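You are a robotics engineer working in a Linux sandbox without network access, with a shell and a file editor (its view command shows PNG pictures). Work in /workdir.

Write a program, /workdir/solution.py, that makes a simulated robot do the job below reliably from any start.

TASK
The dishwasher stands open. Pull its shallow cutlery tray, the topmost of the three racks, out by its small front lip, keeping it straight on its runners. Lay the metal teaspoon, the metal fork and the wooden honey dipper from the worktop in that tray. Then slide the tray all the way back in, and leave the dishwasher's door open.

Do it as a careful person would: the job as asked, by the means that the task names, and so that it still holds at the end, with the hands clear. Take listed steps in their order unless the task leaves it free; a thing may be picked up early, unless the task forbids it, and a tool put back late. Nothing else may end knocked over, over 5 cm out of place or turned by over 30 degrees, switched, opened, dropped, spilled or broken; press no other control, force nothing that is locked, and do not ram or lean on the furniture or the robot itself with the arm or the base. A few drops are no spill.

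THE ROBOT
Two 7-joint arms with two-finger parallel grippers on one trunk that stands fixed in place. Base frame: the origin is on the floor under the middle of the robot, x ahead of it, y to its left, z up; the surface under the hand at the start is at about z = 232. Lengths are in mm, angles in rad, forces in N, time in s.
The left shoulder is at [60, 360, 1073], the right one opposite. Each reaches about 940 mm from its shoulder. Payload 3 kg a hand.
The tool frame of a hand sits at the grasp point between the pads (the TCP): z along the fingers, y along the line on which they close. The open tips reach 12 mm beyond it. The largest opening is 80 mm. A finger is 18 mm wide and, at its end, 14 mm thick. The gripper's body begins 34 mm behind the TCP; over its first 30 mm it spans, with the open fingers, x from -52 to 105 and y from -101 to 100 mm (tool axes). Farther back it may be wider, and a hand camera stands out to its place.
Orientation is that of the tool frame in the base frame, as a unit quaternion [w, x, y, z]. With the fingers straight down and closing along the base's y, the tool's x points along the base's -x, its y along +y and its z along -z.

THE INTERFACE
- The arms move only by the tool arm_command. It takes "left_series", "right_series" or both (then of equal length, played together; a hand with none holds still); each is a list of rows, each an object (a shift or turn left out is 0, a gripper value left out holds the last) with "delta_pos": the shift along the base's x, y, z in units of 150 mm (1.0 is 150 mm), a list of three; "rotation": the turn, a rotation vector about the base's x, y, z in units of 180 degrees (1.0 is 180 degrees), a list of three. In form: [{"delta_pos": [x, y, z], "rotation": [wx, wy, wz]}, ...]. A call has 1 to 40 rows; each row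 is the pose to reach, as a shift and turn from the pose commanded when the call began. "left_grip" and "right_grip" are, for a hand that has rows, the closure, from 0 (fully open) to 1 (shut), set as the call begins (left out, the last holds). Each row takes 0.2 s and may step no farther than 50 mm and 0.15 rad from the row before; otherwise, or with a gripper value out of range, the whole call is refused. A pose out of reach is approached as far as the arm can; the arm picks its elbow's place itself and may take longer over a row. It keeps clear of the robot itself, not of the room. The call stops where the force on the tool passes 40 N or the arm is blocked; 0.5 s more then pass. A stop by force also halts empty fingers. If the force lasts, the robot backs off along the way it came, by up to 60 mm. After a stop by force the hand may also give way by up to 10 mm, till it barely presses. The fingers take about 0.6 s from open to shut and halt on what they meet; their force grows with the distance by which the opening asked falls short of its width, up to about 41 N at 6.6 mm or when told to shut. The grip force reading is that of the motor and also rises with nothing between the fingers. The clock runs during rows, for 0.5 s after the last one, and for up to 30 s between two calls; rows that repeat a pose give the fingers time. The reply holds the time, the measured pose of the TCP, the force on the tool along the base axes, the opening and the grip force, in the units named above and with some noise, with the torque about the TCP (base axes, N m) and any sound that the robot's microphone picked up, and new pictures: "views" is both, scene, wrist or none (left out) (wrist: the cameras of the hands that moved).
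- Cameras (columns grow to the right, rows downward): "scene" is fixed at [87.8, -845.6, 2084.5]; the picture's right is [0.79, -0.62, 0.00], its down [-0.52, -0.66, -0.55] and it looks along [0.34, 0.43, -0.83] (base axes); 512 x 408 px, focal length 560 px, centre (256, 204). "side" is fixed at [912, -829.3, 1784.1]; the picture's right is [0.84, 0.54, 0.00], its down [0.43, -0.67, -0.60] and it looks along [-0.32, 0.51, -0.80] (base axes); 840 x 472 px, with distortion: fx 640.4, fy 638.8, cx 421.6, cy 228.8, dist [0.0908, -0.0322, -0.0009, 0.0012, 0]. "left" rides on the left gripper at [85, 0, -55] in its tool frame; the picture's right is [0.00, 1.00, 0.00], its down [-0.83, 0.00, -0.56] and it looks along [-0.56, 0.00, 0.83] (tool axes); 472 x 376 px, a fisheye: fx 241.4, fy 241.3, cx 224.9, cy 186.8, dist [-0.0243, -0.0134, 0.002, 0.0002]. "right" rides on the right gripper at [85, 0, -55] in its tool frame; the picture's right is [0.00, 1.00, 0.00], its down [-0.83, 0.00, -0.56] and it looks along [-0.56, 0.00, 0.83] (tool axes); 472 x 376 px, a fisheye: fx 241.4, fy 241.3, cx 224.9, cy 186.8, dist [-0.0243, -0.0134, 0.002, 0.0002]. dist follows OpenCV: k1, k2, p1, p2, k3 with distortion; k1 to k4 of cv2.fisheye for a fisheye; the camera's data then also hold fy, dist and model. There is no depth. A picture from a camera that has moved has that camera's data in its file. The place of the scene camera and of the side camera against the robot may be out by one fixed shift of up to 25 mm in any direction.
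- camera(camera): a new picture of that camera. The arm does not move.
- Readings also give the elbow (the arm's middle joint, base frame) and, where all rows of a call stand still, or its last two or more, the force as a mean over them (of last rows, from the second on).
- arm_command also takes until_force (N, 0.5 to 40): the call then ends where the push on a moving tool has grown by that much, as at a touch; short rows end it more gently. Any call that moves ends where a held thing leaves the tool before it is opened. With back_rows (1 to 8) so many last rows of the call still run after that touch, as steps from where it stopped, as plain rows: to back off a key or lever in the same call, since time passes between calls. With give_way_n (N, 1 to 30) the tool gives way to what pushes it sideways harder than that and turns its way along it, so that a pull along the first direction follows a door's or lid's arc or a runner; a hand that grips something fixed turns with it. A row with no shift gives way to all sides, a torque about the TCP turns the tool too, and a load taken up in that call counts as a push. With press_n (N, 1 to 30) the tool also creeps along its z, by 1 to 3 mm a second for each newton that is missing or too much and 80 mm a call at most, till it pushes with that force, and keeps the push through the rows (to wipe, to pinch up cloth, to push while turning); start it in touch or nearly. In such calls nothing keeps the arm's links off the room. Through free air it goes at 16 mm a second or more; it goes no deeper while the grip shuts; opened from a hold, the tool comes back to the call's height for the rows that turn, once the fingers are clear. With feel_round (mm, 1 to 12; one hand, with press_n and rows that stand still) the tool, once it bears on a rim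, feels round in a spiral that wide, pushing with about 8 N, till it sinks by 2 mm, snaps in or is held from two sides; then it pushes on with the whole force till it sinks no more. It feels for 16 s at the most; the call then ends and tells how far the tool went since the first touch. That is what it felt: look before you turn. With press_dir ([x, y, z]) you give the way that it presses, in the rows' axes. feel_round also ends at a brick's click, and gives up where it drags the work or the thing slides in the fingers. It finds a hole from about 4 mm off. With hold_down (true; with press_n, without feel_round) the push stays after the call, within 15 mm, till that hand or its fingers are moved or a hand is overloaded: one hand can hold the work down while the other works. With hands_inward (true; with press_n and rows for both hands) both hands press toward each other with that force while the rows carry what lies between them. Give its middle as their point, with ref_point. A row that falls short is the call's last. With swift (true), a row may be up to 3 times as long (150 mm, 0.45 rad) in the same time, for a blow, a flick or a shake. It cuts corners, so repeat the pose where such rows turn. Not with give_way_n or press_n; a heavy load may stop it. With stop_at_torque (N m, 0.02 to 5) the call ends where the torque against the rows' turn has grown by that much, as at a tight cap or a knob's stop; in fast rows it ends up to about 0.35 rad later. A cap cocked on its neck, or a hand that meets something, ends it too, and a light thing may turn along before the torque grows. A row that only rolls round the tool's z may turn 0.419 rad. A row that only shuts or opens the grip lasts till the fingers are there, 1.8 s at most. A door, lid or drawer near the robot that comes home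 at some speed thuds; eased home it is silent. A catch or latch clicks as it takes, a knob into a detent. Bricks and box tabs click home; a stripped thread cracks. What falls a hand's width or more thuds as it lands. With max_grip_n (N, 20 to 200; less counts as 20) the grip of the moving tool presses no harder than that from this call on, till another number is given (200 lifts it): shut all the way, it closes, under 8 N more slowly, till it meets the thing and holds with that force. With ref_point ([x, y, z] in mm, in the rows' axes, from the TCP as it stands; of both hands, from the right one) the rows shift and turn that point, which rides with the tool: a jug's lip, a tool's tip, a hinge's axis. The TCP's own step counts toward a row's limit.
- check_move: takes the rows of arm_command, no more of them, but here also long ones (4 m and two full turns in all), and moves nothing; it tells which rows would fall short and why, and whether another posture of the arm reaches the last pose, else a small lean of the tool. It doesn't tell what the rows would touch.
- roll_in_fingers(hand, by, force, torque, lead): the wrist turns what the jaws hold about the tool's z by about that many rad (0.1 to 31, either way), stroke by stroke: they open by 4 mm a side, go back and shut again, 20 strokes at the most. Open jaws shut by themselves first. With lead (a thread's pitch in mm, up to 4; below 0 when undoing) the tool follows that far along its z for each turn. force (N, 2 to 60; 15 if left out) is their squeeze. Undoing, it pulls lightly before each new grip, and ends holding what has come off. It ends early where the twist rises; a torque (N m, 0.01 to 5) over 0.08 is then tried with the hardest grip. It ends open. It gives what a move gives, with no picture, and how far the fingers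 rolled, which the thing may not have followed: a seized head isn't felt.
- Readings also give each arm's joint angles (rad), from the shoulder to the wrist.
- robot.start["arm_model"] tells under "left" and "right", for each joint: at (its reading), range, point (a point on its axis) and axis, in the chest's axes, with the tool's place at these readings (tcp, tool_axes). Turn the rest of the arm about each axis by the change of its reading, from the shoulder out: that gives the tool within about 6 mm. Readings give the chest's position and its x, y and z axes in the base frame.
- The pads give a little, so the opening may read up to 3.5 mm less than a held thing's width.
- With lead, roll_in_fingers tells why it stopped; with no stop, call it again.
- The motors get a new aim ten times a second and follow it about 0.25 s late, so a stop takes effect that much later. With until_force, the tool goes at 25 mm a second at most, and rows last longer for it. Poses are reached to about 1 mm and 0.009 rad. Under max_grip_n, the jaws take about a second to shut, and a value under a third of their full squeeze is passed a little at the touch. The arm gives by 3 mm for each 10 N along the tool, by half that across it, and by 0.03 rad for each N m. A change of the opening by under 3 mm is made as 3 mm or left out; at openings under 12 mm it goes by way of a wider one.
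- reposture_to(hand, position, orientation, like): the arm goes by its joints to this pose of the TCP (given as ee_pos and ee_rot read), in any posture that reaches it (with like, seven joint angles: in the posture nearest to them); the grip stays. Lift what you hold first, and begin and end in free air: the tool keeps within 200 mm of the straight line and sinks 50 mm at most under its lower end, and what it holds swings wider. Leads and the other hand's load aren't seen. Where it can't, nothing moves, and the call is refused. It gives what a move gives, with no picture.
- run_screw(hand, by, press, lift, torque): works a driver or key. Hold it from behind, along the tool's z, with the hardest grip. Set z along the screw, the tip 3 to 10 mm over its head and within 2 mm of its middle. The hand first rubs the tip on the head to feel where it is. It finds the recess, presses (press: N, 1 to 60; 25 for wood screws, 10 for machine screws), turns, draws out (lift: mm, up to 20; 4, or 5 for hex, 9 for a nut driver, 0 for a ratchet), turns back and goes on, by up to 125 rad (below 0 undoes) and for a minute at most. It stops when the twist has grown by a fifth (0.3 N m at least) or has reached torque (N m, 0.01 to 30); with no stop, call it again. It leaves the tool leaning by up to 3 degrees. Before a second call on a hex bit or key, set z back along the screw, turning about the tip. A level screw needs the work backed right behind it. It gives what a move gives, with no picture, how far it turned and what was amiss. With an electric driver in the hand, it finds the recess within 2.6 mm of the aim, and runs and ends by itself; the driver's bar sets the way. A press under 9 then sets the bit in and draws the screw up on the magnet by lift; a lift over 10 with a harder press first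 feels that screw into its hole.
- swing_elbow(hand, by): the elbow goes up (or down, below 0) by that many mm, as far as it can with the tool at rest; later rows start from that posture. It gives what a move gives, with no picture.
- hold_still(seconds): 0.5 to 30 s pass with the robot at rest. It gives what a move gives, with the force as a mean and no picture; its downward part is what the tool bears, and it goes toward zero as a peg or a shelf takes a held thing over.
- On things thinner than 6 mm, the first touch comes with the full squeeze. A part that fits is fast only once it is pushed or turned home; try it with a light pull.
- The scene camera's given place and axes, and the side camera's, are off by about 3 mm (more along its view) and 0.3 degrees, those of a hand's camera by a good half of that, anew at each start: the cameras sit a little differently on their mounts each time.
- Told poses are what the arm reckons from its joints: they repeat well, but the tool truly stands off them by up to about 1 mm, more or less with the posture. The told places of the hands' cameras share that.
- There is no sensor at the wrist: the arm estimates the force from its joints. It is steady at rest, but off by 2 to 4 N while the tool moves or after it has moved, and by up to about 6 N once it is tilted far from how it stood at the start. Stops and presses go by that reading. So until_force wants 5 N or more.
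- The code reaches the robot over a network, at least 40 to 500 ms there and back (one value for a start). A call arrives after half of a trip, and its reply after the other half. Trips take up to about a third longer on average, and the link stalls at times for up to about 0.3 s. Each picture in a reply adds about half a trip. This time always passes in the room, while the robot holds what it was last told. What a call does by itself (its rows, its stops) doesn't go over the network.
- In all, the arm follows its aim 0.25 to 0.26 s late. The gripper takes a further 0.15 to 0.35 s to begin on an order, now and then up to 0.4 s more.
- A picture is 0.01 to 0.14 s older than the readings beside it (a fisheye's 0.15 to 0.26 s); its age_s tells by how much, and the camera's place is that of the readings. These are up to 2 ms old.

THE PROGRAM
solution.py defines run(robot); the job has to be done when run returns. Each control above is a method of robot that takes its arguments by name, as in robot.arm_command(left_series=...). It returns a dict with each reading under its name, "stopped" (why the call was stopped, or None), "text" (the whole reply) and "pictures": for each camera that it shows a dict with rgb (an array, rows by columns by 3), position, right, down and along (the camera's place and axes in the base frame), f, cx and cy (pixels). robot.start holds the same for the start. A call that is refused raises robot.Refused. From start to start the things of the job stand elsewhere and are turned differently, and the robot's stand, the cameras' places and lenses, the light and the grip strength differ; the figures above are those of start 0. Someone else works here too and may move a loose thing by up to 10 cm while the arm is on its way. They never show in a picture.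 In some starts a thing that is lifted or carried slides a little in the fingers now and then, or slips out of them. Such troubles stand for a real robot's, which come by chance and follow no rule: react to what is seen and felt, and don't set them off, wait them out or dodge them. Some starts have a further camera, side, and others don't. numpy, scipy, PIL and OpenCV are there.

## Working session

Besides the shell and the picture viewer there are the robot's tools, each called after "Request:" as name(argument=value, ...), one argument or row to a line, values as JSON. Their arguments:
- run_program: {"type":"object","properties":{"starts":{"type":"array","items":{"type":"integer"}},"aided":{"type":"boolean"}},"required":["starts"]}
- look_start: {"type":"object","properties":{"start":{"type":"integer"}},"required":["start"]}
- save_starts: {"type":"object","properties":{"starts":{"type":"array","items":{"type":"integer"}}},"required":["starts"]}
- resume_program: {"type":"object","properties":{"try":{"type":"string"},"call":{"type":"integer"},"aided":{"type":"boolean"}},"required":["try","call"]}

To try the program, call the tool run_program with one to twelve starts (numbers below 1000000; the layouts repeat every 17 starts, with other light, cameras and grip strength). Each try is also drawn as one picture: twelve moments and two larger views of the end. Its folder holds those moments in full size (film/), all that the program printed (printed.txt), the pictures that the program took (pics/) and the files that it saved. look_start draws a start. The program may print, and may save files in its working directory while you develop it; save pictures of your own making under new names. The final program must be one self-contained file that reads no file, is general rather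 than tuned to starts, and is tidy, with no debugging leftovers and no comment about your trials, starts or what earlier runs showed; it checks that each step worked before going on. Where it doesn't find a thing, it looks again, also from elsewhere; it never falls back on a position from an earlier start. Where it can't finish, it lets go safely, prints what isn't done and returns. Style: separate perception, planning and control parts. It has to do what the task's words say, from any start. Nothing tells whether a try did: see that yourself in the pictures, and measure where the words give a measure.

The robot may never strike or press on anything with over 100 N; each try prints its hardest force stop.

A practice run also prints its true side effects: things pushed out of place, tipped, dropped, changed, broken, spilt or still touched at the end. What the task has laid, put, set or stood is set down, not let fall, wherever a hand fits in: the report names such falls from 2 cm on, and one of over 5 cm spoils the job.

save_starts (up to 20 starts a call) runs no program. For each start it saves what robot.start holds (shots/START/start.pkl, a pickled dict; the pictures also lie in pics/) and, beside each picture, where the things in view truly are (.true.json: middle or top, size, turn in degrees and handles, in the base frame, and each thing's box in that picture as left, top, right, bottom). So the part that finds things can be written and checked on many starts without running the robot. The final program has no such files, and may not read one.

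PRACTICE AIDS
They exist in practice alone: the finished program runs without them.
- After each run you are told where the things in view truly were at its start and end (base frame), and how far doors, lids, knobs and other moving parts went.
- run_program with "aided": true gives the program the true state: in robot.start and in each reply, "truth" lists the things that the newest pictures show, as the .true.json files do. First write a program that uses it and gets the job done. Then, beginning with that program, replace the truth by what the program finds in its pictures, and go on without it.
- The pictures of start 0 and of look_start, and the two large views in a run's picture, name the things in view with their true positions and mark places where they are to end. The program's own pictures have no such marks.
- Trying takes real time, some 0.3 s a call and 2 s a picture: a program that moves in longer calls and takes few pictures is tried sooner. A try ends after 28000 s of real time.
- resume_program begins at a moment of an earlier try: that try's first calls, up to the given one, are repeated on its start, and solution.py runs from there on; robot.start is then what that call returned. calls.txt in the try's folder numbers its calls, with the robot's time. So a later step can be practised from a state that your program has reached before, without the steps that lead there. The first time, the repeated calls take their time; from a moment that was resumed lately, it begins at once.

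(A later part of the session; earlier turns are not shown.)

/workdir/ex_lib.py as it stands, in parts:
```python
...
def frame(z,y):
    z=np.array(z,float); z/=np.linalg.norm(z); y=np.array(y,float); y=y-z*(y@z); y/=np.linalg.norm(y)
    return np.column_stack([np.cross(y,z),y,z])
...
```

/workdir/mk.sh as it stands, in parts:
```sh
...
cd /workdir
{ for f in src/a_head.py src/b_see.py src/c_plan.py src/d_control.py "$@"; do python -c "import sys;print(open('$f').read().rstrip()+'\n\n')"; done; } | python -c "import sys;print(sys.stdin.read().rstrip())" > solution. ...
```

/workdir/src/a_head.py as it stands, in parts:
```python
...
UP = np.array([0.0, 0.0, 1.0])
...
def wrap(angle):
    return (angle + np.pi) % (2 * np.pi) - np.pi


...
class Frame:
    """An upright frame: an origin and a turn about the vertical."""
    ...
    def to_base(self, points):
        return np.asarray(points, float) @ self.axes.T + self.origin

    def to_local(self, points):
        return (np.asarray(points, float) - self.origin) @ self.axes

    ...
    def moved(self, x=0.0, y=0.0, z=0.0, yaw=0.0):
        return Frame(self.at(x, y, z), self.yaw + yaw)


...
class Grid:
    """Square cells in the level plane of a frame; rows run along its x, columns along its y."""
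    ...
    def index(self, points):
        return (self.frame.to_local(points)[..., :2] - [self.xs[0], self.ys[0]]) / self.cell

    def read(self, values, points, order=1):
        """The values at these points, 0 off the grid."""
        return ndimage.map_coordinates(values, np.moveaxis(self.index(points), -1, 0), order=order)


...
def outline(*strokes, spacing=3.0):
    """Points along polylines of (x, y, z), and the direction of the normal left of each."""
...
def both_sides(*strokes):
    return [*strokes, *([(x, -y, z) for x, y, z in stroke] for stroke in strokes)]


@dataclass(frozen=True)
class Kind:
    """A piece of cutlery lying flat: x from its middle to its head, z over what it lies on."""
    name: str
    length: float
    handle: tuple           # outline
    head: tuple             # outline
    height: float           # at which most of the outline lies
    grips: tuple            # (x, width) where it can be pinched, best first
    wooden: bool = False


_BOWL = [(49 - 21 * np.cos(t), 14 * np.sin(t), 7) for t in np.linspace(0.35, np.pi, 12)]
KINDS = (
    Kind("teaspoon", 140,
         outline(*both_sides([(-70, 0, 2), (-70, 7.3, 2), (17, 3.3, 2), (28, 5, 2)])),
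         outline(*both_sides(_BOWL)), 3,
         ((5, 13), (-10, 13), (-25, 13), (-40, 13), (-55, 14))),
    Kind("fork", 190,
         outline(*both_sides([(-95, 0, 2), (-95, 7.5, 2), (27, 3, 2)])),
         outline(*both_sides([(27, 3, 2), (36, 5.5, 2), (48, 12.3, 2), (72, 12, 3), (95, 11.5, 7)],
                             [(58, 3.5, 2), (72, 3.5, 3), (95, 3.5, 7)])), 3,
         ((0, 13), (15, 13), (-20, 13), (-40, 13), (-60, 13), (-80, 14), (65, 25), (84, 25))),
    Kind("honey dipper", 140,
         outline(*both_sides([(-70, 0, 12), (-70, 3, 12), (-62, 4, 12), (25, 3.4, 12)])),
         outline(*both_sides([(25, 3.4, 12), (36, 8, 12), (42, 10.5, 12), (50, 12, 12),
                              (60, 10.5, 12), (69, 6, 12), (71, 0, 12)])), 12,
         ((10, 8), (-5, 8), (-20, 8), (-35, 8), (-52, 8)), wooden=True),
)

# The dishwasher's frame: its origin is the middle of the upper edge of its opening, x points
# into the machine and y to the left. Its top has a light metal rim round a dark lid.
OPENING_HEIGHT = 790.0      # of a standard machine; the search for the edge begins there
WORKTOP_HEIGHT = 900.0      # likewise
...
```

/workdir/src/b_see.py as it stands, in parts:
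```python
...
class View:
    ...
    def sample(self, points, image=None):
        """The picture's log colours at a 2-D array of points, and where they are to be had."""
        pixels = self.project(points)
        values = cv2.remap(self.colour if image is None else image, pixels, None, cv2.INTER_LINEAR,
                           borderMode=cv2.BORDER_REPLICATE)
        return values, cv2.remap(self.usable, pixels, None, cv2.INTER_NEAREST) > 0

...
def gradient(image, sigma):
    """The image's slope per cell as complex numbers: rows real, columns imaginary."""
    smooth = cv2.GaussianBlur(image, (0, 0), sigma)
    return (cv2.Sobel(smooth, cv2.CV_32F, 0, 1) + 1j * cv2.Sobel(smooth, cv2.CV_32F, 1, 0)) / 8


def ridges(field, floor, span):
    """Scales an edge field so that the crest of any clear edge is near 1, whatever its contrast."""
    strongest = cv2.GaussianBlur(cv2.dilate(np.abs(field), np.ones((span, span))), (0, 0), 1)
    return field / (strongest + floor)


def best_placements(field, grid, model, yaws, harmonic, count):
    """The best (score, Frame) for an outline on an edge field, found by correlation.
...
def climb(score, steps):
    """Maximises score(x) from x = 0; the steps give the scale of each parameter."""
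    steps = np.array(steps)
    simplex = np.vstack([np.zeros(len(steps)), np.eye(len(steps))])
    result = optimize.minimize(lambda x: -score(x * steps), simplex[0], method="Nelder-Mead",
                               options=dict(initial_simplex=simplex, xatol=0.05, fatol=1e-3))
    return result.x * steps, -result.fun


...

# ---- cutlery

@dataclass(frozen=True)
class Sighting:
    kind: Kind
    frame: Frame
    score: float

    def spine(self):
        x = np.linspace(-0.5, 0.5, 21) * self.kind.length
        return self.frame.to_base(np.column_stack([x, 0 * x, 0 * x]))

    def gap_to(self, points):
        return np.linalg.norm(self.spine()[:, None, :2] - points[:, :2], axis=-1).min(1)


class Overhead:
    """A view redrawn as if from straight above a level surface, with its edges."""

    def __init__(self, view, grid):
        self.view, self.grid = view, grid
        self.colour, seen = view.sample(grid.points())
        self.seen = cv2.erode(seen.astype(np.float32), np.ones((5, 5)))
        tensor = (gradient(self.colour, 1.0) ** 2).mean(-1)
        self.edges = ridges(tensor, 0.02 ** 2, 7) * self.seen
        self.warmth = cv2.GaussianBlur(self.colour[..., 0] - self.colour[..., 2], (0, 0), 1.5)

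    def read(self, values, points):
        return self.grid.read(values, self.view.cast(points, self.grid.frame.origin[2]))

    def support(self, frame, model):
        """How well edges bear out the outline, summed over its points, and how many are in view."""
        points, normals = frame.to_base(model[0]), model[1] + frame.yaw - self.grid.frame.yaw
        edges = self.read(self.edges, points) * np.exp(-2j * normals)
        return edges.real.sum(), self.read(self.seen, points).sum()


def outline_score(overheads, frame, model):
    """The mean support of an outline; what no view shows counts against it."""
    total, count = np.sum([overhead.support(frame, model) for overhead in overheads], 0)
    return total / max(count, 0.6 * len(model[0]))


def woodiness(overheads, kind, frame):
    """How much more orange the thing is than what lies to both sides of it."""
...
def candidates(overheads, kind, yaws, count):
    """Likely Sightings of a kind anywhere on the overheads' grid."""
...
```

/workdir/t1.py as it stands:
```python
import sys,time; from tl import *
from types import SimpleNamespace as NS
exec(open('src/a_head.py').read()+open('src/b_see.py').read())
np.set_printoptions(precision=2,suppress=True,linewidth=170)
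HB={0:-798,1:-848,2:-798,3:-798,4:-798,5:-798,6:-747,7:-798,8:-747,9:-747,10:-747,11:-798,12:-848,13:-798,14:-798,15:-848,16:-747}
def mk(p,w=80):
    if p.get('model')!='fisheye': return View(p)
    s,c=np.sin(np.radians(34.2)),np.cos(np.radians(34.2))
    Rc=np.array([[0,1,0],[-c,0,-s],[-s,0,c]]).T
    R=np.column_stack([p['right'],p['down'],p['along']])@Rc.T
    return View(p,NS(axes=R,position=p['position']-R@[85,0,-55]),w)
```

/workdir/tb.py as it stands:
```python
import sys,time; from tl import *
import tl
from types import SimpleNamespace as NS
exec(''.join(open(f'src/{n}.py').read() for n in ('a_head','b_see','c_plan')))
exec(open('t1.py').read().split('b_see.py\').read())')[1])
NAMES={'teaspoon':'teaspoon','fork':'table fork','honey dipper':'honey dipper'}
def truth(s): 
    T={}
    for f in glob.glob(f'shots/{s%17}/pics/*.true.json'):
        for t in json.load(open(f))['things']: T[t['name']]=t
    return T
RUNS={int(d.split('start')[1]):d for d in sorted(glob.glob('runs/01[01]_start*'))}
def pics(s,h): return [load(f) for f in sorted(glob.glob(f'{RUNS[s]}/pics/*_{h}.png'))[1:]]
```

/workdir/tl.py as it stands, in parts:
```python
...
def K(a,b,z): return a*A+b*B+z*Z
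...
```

View /workdir/view/a.jpg

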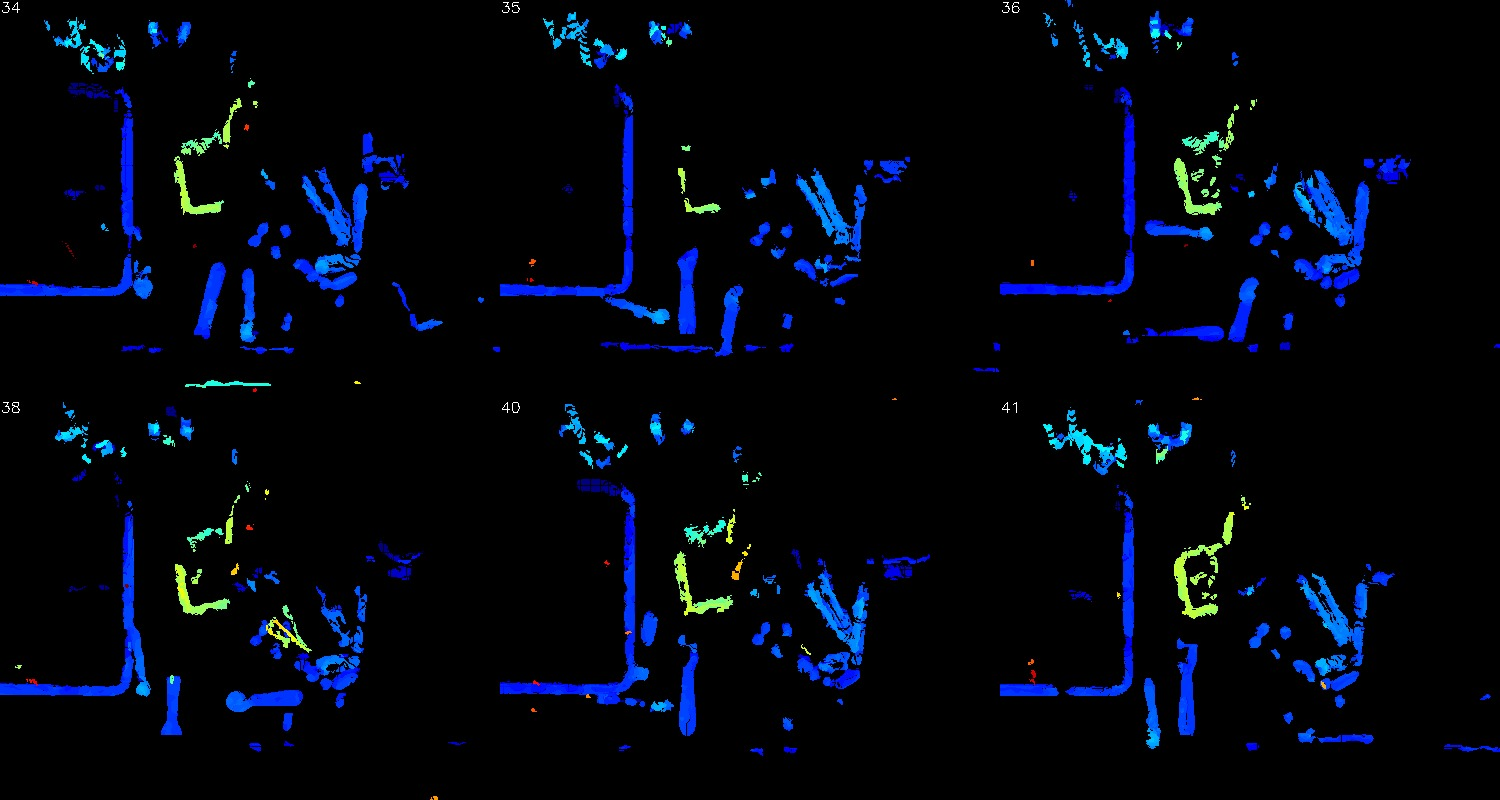

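```bash
cd /workdir; python - <<'EOF'
s=open('src/a_head.py').read()
s=s.replace('''         outline(*both_sides([(25, 3.4, 12), (36, 8, 12), (42, 10.5, 12), (50, 12, 12),
                              (60, 10.5, 12), (69, 6, 12), (71, 0, 12)])), 12,''','''         outline(*both_sides([(25, 3.4, 12), (36, 8, 12), (42, 10.5, 12), (50, 12, 12),
                              (60, 10.5, 12), (69, 6, 12), (71, 0, 12)]), *_GROOVES), 12,''')
s=s.replace('''KINDS = (''','''_GROOVES = [[(x, -5, 18), (x, 5, 18)] for x in range(37, 65, 3)]
KINDS = (''')
open('src/a_head.py','w').write(s)
EOF
cat > t4.py <<'EOF'
from tb import *
for s in (list(map(int,sys.argv[1:])) or RUNS):
    t0=time.time()
    hb=HB[s%17]; T=truth(s)
    views=[mk(p) for p in pics(s,'left')]
    grid=Grid(Frame(K(240,hb,898),np.pi/4),(150,800),(0,760),1.0)
    ov=[Overhead(v,grid) for v in views]
    line=f'{s}'
    for kind in KINDS:
        t=T[NAMES[kind.name]]; tf=Frame(np.array(t['centre']),np.radians(t['yaw']))
        c=sorted(candidates(ov,kind,np.radians(np.arange(0,360,3)),10),key=lambda x:-x.score)
        good=[x for x in c if np.linalg.norm(tf.to_local(x.frame.origin)[:2])<12 and abs(wrap(x.frame.yaw-tf.yaw))<.1]
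        bad=[x for x in c if not any(x is g for g in good)]
        g=good[0] if good else None
        line+=f' | {kind.name[:5]} '+(f'{g.score:.2f} {tf.to_local(g.frame.origin)[:2].round(0)}' if g else 'MISS')+f' bad {bad[0].score:.2f} {grid.frame.to_local(bad[0].frame.origin)[:2].round()}'
    print(line,'%.1fs'%(time.time()-t0))
EOF
python t4.py
```

```text
34 | teasp 0.40 [ 2. -0.] bad 0.37 [526. 145.] | fork 0.40 [2. 0.] bad 0.32 [701.  74.] | honey 0.31 [ 1. -3.] bad 0.08 [747.  91.] 2.1s
35 | teasp 0.25 [-2. -1.] bad 0.31 [652.  67.] | fork 0.51 [-0. -2.] bad 0.30 [605. 281.] | honey 0.31 [ 1. -1.] bad 0.14 [514.  88.] 1.8s
36 | teasp 0.31 [-0. -1.] bad 0.30 [524. 145.] | fork 0.33 [-1. -0.] bad 0.30 [552. 152.] | honey 0.28 [ 1. -3.] bad 0.05 [659.  83.] 2.0s
37 | teasp 0.31 [-3.  0.] bad 0.26 [523. 147.] | fork 0.39 [4. 0.] bad 0.37 [752. 236.] | honey 0.27 [ 1. -1.] bad 0.04 [520. 160.] 2.1s
38 | teasp 0.36 [-1.  2.] bad 0.28 [529. 136.] | fork 0.38 [3. 0.] bad 0.29 [552. 151.] | honey 0.33 [0. 0.] bad 0.14 [346. 279.] 2.0s
39 | teasp 0.51 [-3. -2.] bad 0.19 [527. 141.] | fork 0.48 [5. 0.] bad 0.31 [673. 699.] | honey 0.33 [ 0. -4.] bad 0.06 [726. 247.] 2.0s
40 | teasp 0.44 [-2.  3.] bad 0.30 [387. 425.] | fork 0.50 [ 2. -2.] bad 0.32 [697.  61.] | honey 0.37 [ 1. -1.] bad 0.03 [556. 161.] 2.1s
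41 | teasp 0.37 [-4.  2.] bad 0.30 [653.  63.] | fork 0.52 [-1. -1.] bad 0.40 [673. 681.] | honey 0.35 [2. 1.] bad 0.26 [270. 130.] 2.0s
42 | teasp 0.30 [ 1. -1.] bad 0.32 [528. 145.] | fork 0.34 [ 3. -1.] bad 0.32 [552. 158.] | honey 0.26 [-1.  1.] bad 0.05 [526. 162.] 2.0s
```

```bash
cd /workdir; cat > t9.py <<'EOF'
from tb import *
import pickle
rows=[]
def ring(kind):
    L=kind.length/2; h=kind.height
    def hw(x):
        P=np.concatenate([kind.handle[0],kind.head[0]]); near=np.abs(P[:,0]-np.clip(x,-L+2,L-2))<8
        return np.abs(P[near,1]).max()
    pts=[(x,sg*(hw(x)+d),h) for x in np.arange(-L,L+1,5) for d in (7,13) for sg in(-1,1)]
    pts+=[(sg*(L+d),y,h) for sg in(-1,1) for d in (10,16,22) for y in (-8,-4,0,4,8)]
    return np.array(pts)
for s in list(RUNS)+[17,18,23,24,32]:
    if s<34: RUNS[s]=f'runs/008_start{s}'
    hb=HB[s%17]; T=truth(s)
    views=[mk(p) for p in pics(s,'left')]
    grid=Grid(Frame(K(240,hb,898),np.pi/4),(150,800),(0,760),1.0)
    ov=[Overhead(v,grid) for v in views]
    for o in ov: o.busy=np.tanh((np.abs(gradient(o.colour,1.0))**2).mean(-1)/.02**2)*o.seen
    for kind in KINDS:
        t=T[NAMES[kind.name]]; tf=Frame(np.array(t['centre']),np.radians(t['yaw'])); R=ring(kind)
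        for x in candidates(ov,kind,np.radians(np.arange(0,360,3)),12):
            good=np.linalg.norm(tf.to_local(x.frame.origin)[:2])<12 and abs(wrap(x.frame.yaw-tf.yaw))<.1
            P=x.frame.to_base(R)
            cl=sum(o.read(o.busy,P).sum() for o in ov)/max(1,sum(o.read(o.seen,P).sum() for o in ov))
            parts=[]
            for m in (kind.handle,kind.head):
                for sg in (-1,1):
                    k=m[0][:,1]*sg>0; parts.append(outline_score(ov,x.frame,(m[0][k],m[1][k])))
            nv=sum(o.read(o.seen,x.frame.to_base(kind.handle[0])).mean() for o in ov)
            rows.append((s,kind.name,good,x.score,cl,parts,woodiness(ov,kind,x.frame),nv,grid.frame.to_local(x.frame.origin)[:2].round()))
pickle.dump(rows,open('rows.pkl','wb'))
for kind in KINDS:
    r=[x for x in rows if x[1]==kind.name]
    f=lambda x:x[3]*(1-x[4])
    for tag,l in (('good',sorted([x for x in r if x[2]],key=f)[:5]),('bad',sorted([x for x in r if not x[2]],key=f)[::-1][:6])):
        for x in l: print(kind.name[:5],tag,x[0],'f %.2f sc %.2f cl %.2f'%(f(x),x[3],x[4]),np.array(x[5]),'w %.2f nv %.1f'%(x[6],x[7]),x[8])
    print(sum(x[2] for x in r))
EOF
python t9.py
```

```text
teasp good 35 f 0.16 sc 0.25 cl 0.37 [0.65 0.56 0.32 0.63] w 0.16 nv 3.2 [302. 342.]
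teasp good 23 f 0.17 sc 0.29 cl 0.41 [0.4  0.38 0.12 0.3 ] w -0.25 nv 3.0 [445. 512.]
teasp good 42 f 0.18 sc 0.30 cl 0.38 [0.28 0.43 0.23 0.46] w 0.05 nv 4.5 [311. 365.]
teasp good 17 f 0.19 sc 0.31 cl 0.39 [0.37 0.37 0.36 0.44] w -0.08 nv 3.0 [420. 522.]
teasp good 37 f 0.21 sc 0.31 cl 0.34 [0.38 0.46 0.29 0.53] w 0.08 nv 4.6 [317. 340.]
teasp bad 18 f 0.20 sc 0.32 cl 0.39 [0.2  0.61 0.47 0.04] w -0.01 nv 1.8 [730.  72.]
teasp bad 24 f 0.19 sc 0.30 cl 0.34 [ 0.32  0.55  0.68 -0.01] w -0.05 nv 2.0 [656.  67.]
teasp bad 41 f 0.19 sc 0.30 cl 0.35 [ 0.25  0.51  0.69 -0.  ] w -0.05 nv 3.4 [653.  63.]
teasp bad 35 f 0.19 sc 0.29 cl 0.33 [0.65 0.54 0.17 0.25] w -0.03 nv 4.0 [384. 427.]
teasp bad 40 f 0.18 sc 0.30 cl 0.37 [0.69 0.5  0.23 0.26] w -0.09 nv 5.0 [387. 425.]
teasp bad 17 f 0.17 sc 0.30 cl 0.41 [0.53 0.12 0.48 0.36] w -0.31 nv 1.3 [716. 688.]
14
fork good 23 f 0.25 sc 0.33 cl 0.25 [0.41 0.38 0.29 0.29] w -0.07 nv 2.3 [381. 428.]
fork good 36 f 0.27 sc 0.33 cl 0.19 [0.51 0.57 0.33 0.38] w 0.08 nv 4.8 [277. 458.]
fork good 42 f 0.27 sc 0.34 cl 0.20 [0.36 0.44 0.26 0.31] w -0.02 nv 5.0 [383. 426.]
fork good 17 f 0.30 sc 0.39 cl 0.25 [0.37 0.64 0.33 0.42] w 0.03 nv 2.5 [322. 386.]
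fork good 34 f 0.30 sc 0.40 cl 0.26 [0.61 0.58 0.36 0.36] w 0.04 nv 5.0 [323. 388.]
fork bad 24 f 0.26 sc 0.35 cl 0.27 [0.77 0.16 0.3  0.24] w -0.04 nv 2.1 [699.  71.]
fork bad 23 f 0.21 sc 0.29 cl 0.29 [0.13 0.77 0.02 0.35] w -0.01 nv 1.5 [246. 601.]
fork bad 41 f 0.20 sc 0.29 cl 0.31 [0.11 0.66 0.11 0.31] w -0.02 nv 4.0 [659. 548.]
fork bad 34 f 0.20 sc 0.32 cl 0.39 [0.62 0.13 0.22 0.36] w -0.02 nv 3.4 [701.  74.]
fork bad 18 f 0.19 sc 0.32 cl 0.40 [0.1  0.78 0.19 0.27] w -0.02 nv 1.7 [713.  75.]
fork bad 17 f 0.19 sc 0.29 cl 0.36 [0.04 0.58 0.26 0.28] w -0.10 nv 1.1 [726. 661.]
15
honey good 35 f 0.12 sc 0.31 cl 0.60 [0.33 0.38 0.29 0.36] w 0.38 nv 4.0 [331. 531.]
honey good 39 f 0.14 sc 0.33 cl 0.58 [0.42 0.3  0.28 0.34] w 0.35 nv 5.0 [327. 526.]
honey good 23 f 0.15 sc 0.31 cl 0.53 [0.46 0.32 0.26 0.23] w 0.42 nv 2.6 [338. 531.]
honey good 36 f 0.16 sc 0.28 cl 0.43 [0.45 0.31 0.21 0.16] w 0.26 nv 5.0 [486. 437.]
honey good 42 f 0.16 sc 0.26 cl 0.39 [0.2  0.38 0.18 0.24] w 0.30 nv 5.0 [353. 483.]
honey bad 41 f 0.15 sc 0.26 cl 0.42 [0.33 0.66 0.4  0.19] w 0.12 nv 1.0 [270. 130.]
honey bad 24 f 0.14 sc 0.27 cl 0.48 [0.74 0.7  0.19 0.46] w 0.08 nv 0.7 [273. 131.]
honey bad 38 f 0.10 sc 0.14 cl 0.28 [0.41 0.33 0.03 0.15] w 0.16 nv 5.0 [346. 279.]
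honey bad 41 f 0.06 sc 0.12 cl 0.49 [0.31 0.63 0.04 0.06] w 0.14 nv 1.0 [270. 107.]
honey bad 35 f 0.06 sc 0.14 cl 0.59 [ 0.49  0.26  0.19 -0.01] w 0.15 nv 2.4 [514.  88.]
honey bad 36 f 0.06 sc 0.12 cl 0.54 [0.49 0.34 0.02 0.03] w 0.27 nv 5.0 [481. 469.]
14
```

```bash
cd /workdir; python - <<'EOF'
s=open('src/a_head.py').read()
i=s.index('@dataclass(frozen=True)\nclass Kind'); j=s.index("# The dishwasher's frame")
s=s[:i]+'''class Kind:
    """A piece of cutlery lying flat: x from its middle to its head, z over what it lies on."""
    NECK = 26.0

    def __init__(self, name, length, height, strokes, grips, wooden=False):
        self.name, self.length, self.height, self.wooden = name, length, height, wooden
        self.grips = grips      # (x, width) where it can be pinched, best first
        self.outline = outline(*both_sides(*strokes))
        x, y, _ = self.outline[0].T
        self.quarters = 2 * (x > self.NECK) + (y > 0)
        end = length / 2 + 12
        halo = [(-end, 0), (-end, 16), (self.NECK - 8, 16), (self.NECK + 8, 23), (end, 23), (end, 0)]
        self.halo = outline(*both_sides([(x, y, height) for x, y in halo]))[0]
        self.spine = outline([(-length / 2, 0, height), (length / 2, 0, height)], spacing=5.0)[0]


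_BOWL = [(49 - 21 * np.cos(t), 14 * np.sin(t), 7) for t in np.linspace(0.35, np.pi, 12)]
_GROOVES = [[(x, 0, 18), (x, 5, 18)] for x in range(37, 65, 4)]
KINDS = (
    Kind("teaspoon", 140, 3, [[(-70, 0, 2), (-70, 7.3, 2), (17, 3.3, 2), (28, 5, 2)], _BOWL],
         grips=((5, 13), (-10, 13), (-25, 13), (-40, 13), (-55, 14))),
    Kind("fork", 190, 3,
         [[(-95, 0, 2), (-95, 7.5, 2), (27, 3, 2), (36, 5.5, 2), (48, 12.3, 2), (72, 12, 3),
           (95, 11.5, 7)], [(58, 3.5, 2), (72, 3.5, 3), (95, 3.5, 7)]],
         grips=((0, 13), (15, 13), (-20, 13), (-40, 13), (-60, 13), (-80, 14), (65, 25), (84, 25))),
    Kind("honey dipper", 140, 12,
         [[(-70, 0, 12), (-70, 3, 12), (-62, 4, 12), (25, 3.4, 12), (36, 8, 12), (42, 10.5, 12),
           (50, 12, 12), (60, 10.5, 12), (69, 6, 12), (71, 0, 12)], *_GROOVES],
         grips=((10, 7), (-5, 7), (-20, 7), (-35, 7), (-52, 7)), wooden=True),
)

'''+s[j:]
open('src/a_head.py','w').write(s)
s=open('src/b_see.py').read()
j=s.index('# ---- cutlery')
s=s[:j]+'''# ---- cutlery

@dataclass(frozen=True)
class Sighting:
    kind: Kind
    frame: Frame
    score: float

    def gap_to(self, points):
        """The distance of each point from the thing's axis, as seen from above."""
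        spine = self.frame.to_base(self.kind.spine)
        return np.linalg.norm(points[:, None, :2] - spine[:, :2], axis=-1).min(1)

    def overlaps(self, other):
        return np.mean(self.gap_to(other.frame.to_base(other.kind.spine)) < 8) > 0.3


class Overhead:
    """A view redrawn as if from straight above a level surface."""

    def __init__(self, view, grid):
        self.view, self.grid = view, grid
        points = grid.points()
        colour, seen = view.sample(points)
        self.seen = cv2.erode(seen.astype(np.float32), np.ones((5, 5)))
        rays = view.position - points
        self.weight = self.seen * rays[..., 2] ** 2 / (rays ** 2).sum(-1) ** 2 * 300 ** 2
        tensor = (gradient(colour, 1.0) ** 2).mean(-1)
        self.edges = ridges(tensor, 0.02 ** 2, 7)
        self.clutter = np.tanh(np.abs(tensor) / 0.04 ** 2)
        self.warmth = cv2.GaussianBlur(colour[..., 0] - colour[..., 2], (0, 0), 1.5)


class Plan:
    """What several views show of one level surface, the nearer and steeper counting for more."""

    def __init__(self, views, grid):
        self.grid, self.overheads = grid, [Overhead(view, grid) for view in views]

    def read(self, layer, points):
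        """A layer's values at these points, and whether any view shows them."""
        total = weights = 0
        for overhead in self.overheads:
            cast = overhead.view.cast(points, self.grid.frame.origin[2])
            weight = self.grid.read(overhead.weight, cast)
            total = total + weight * self.grid.read(getattr(overhead, layer), cast)
            weights = weights + weight
        return total / (weights + 1e-6), weights > 0.02

    def support(self, kind, frame):
        """How well edges bear out each quarter of the outline, and what share of it is in view."""
        points, normals = kind.outline
        edges, seen = self.read("edges", frame.to_base(points))
        along = (edges * np.exp(-2j * (normals + frame.yaw - self.grid.frame.yaw))).real * seen
        shown = np.bincount(kind.quarters, seen)
        return (np.bincount(kind.quarters, along) / np.maximum(shown, 1),
                shown / np.bincount(kind.quarters))

    def woodiness(self, kind, frame):
        """From 0 to 1: whether the thing is more orange than what lies to both sides of it."""
        lines = frame.to_base([kind.spine + [0, y, 0] for y in (0, -22, 22)])
        warmth, seen = self.read("warmth", lines)
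        excess = (warmth[0] - warmth[1:].max(0))[seen.all(0)]
        return np.clip((np.median(excess) - 0.12) / 0.12, 0, 1) if len(excess) else 0.5

    def fit(self, kind, frame):
        """The Sighting of a kind near a first guess."""
        def merit(x):
            support, shown = self.support(kind, frame.moved(*x))
            return support @ shown / max(shown.sum(), 2) - (x[2] / 40) ** 2

        frame = frame.moved(*climb(merit, (4.0, 1.0, 2.0, 0.015)))
        support, shown = self.support(kind, frame)
        shape = np.prod(np.maximum(support * np.minimum(1, 2 * shown), 0.02)) ** 0.25
        clutter, seen = self.read("clutter", frame.to_base(kind.halo))
        apart = 1 - (clutter * seen).sum() / max(seen.sum(), 1)
        wood = self.woodiness(kind, frame)
        material = 0.3 + 0.7 * (wood if kind.wooden else 1 - wood)
        return Sighting(kind, frame, shape * apart * material)

    def candidates(self, kind, count):
        """Likely Sightings of a kind anywhere on the surface."""
        grid = replace(self.grid, cell=2.0)
        edges, _ = self.read("edges", grid.points() + UP * kind.height)
        placements = best_placements(ndimage.gaussian_filter(edges, 0.5), grid, kind.outline,
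                                     np.radians(np.arange(0, 360, 3)), 2, count)
        return [self.fit(kind, frame) for _, frame in placements]
'''
s=s.replace("    return result.x * steps, -result.fun","    return result.x * steps")
open('src/b_see.py','w').write(s)
EOF
cat > t9.py <<'EOF'
from tb import *
rows=[]
for s in list(RUNS)+[17,18,23,24,32]:
    if s<34: RUNS[s]=f'runs/008_start{s}'
    hb=HB[s%17]; T=truth(s); t0=time.time()
    views=[mk(p) for p in pics(s,'left')]
    grid=Grid(Frame(K(240,hb,898),np.pi/4),(150,800),(0,760),1.0)
    pl=Plan(views,grid)
    for kind in KINDS:
        t=T[NAMES[kind.name]]; tf=Frame(np.array(t['centre']),np.radians(t['yaw']))
        for x in pl.candidates(kind,12):
            good=np.linalg.norm(tf.to_local(x.frame.origin)[:2])<12 and abs(wrap(x.frame.yaw-tf.yaw))<.1
            other=[k.name[:4] for k in KINDS if x.overlaps(Sighting(k,Frame(np.array(T[NAMES[k.name]]['centre']),np.radians(T[NAMES[k.name]]['yaw'])),0))]
            rows.append((s,kind.name,good,x.score,pl.support(kind,x.frame),pl.woodiness(kind,x.frame),grid.frame.to_local(x.frame.origin).round(),other))
print(time.time()-t0)
for kind in KINDS:
    r=[x for x in rows if x[1]==kind.name]
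    f=lambda x:x[3]
    for tag,l in (('good',sorted([x for x in r if x[2]],key=f)[:4]),('bad',sorted([x for x in r if not x[2]],key=f)[::-1][:6])):
        for x in l: print(kind.name[:5],tag,x[0],'sc %.2f'%x[3],*x[4],'w %.2f'%x[5],x[6],x[7])
    print(len({x[0] for x in r if x[2]}))
EOF
python t9.py
```

```text
1.8498263359069824
teasp good 23 sc 0.27 [0.6  0.35 0.34 0.16] [1. 1. 1. 1.] w 0.00 [448. 512.  -3.] ['teas']
teasp good 35 sc 0.29 [0.58 0.57 0.34 0.61] [1. 1. 1. 1.] w 0.40 [302. 343.   1.] ['teas']
teasp good 17 sc 0.32 [0.38 0.41 0.43 0.42] [1. 1. 1. 1.] w 0.00 [420. 521.   2.] ['teas']
teasp good 34 sc 0.35 [0.5  0.52 0.47 0.31] [1. 1. 1. 1.] w 0.00 [422. 522.  -1.] ['teas']
teasp bad 24 sc 0.36 [0.67 0.46 0.3  0.32] [1. 1. 1. 1.] w 0.00 [391. 427.  -4.] ['fork']
teasp bad 40 sc 0.35 [0.68 0.52 0.29 0.27] [1. 1. 1. 1.] w 0.00 [388. 425.   0.] ['fork']
teasp bad 35 sc 0.35 [0.68 0.5  0.26 0.29] [1. 1. 1. 1.] w 0.00 [386. 427.  -1.] ['fork']
teasp bad 32 sc 0.34 [0.58 0.61 0.25 0.28] [1. 1. 1. 1.] w 0.00 [585. 511.  -3.] ['fork']
teasp bad 18 sc 0.32 [0.66 0.48 0.14 0.38] [1. 1. 1. 1.] w 0.00 [390. 428.  -2.] ['fork']
teasp bad 41 sc 0.31 [0.6  0.49 0.23 0.26] [1. 1. 1. 1.] w 0.00 [385. 427.  -1.] ['fork']
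14
fork good 17 sc 0.39 [0.36 0.68 0.32 0.44] [1. 1. 1. 1.] w 0.00 [322. 386.  -1.] ['fork']
fork good 36 sc 0.41 [0.56 0.61 0.33 0.43] [1. 1. 1. 1.] w 0.00 [277. 457.  -3.] ['fork']
fork good 23 sc 0.43 [0.58 0.58 0.36 0.37] [1. 1. 1. 1.] w 0.00 [381. 428.  -4.] ['fork']
fork good 38 sc 0.44 [0.59 0.53 0.41 0.42] [1. 1. 1. 1.] w 0.00 [335. 454.   1.] ['fork']
fork bad 41 sc 0.30 [0.4  0.44 0.41 0.41] [0.81 0.81 1.   1.  ] w 0.00 [674. 682.  -1.] []
fork bad 24 sc 0.27 [0.81 0.16 0.23 0.26] [1.   1.   0.89 0.89] w 0.00 [699.  71.   0.] []
fork bad 39 sc 0.27 [0.32 0.34 0.35 0.31] [0.67 0.7  1.   1.  ] w 0.00 [672. 697.   0.] []
fork bad 18 sc 0.26 [0.46 0.55 0.13 0.25] [0.79 0.79 1.   1.  ] w 0.00 [297. 345.   1.] ['teas']
fork bad 34 sc 0.26 [0.66 0.14 0.3  0.27] [1.   1.   0.84 0.84] w 0.00 [707.  72.  -2.] []
fork bad 24 sc 0.25 [0.27 0.24 0.42 0.37] [1. 1. 1. 1.] w 0.00 [587. 245.  -1.] []
14
honey good 39 sc 0.27 [0.41 0.3  0.31 0.36] [1. 1. 1. 1.] w 1.00 [326. 526.   0.] ['hone']
honey good 36 sc 0.28 [0.44 0.35 0.33 0.24] [1. 1. 1. 1.] w 1.00 [486. 437.  -0.] ['hone']
honey good 23 sc 0.29 [0.48 0.32 0.34 0.33] [1. 1. 1. 1.] w 1.00 [339. 536.   1.] ['hone']
honey good 38 sc 0.29 [0.4  0.41 0.33 0.4 ] [1. 1. 1. 1.] w 1.00 [419. 522.  -0.] ['hone']
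honey bad 24 sc 0.08 [0.73 0.68 0.11 0.38] [0.82 0.73 1.   1.  ] w 0.00 [273. 131.  -1.] ['teas']
honey bad 38 sc 0.08 [ 0.54  0.31 -0.01  0.07] [1. 1. 1. 1.] w 1.00 [455. 526.  -4.] ['hone']
honey bad 32 sc 0.07 [0.65 0.43 0.14 0.19] [1. 1. 1. 1.] w 0.00 [588. 511.  -8.] ['fork']
honey bad 41 sc 0.07 [0.65 0.32 0.03 0.37] [1. 1. 1. 1.] w 0.20 [270. 129.  -0.] ['teas']
honey bad 36 sc 0.07 [0.33 0.53 0.02 0.02] [1. 1. 1. 1.] w 1.00 [488. 472.  -0.] ['hone']
honey bad 32 sc 0.07 [0.29 0.43 0.12 0.46] [1.   1.   0.45 0.42] w 0.00 [729.  84.  -0.] []
14
```

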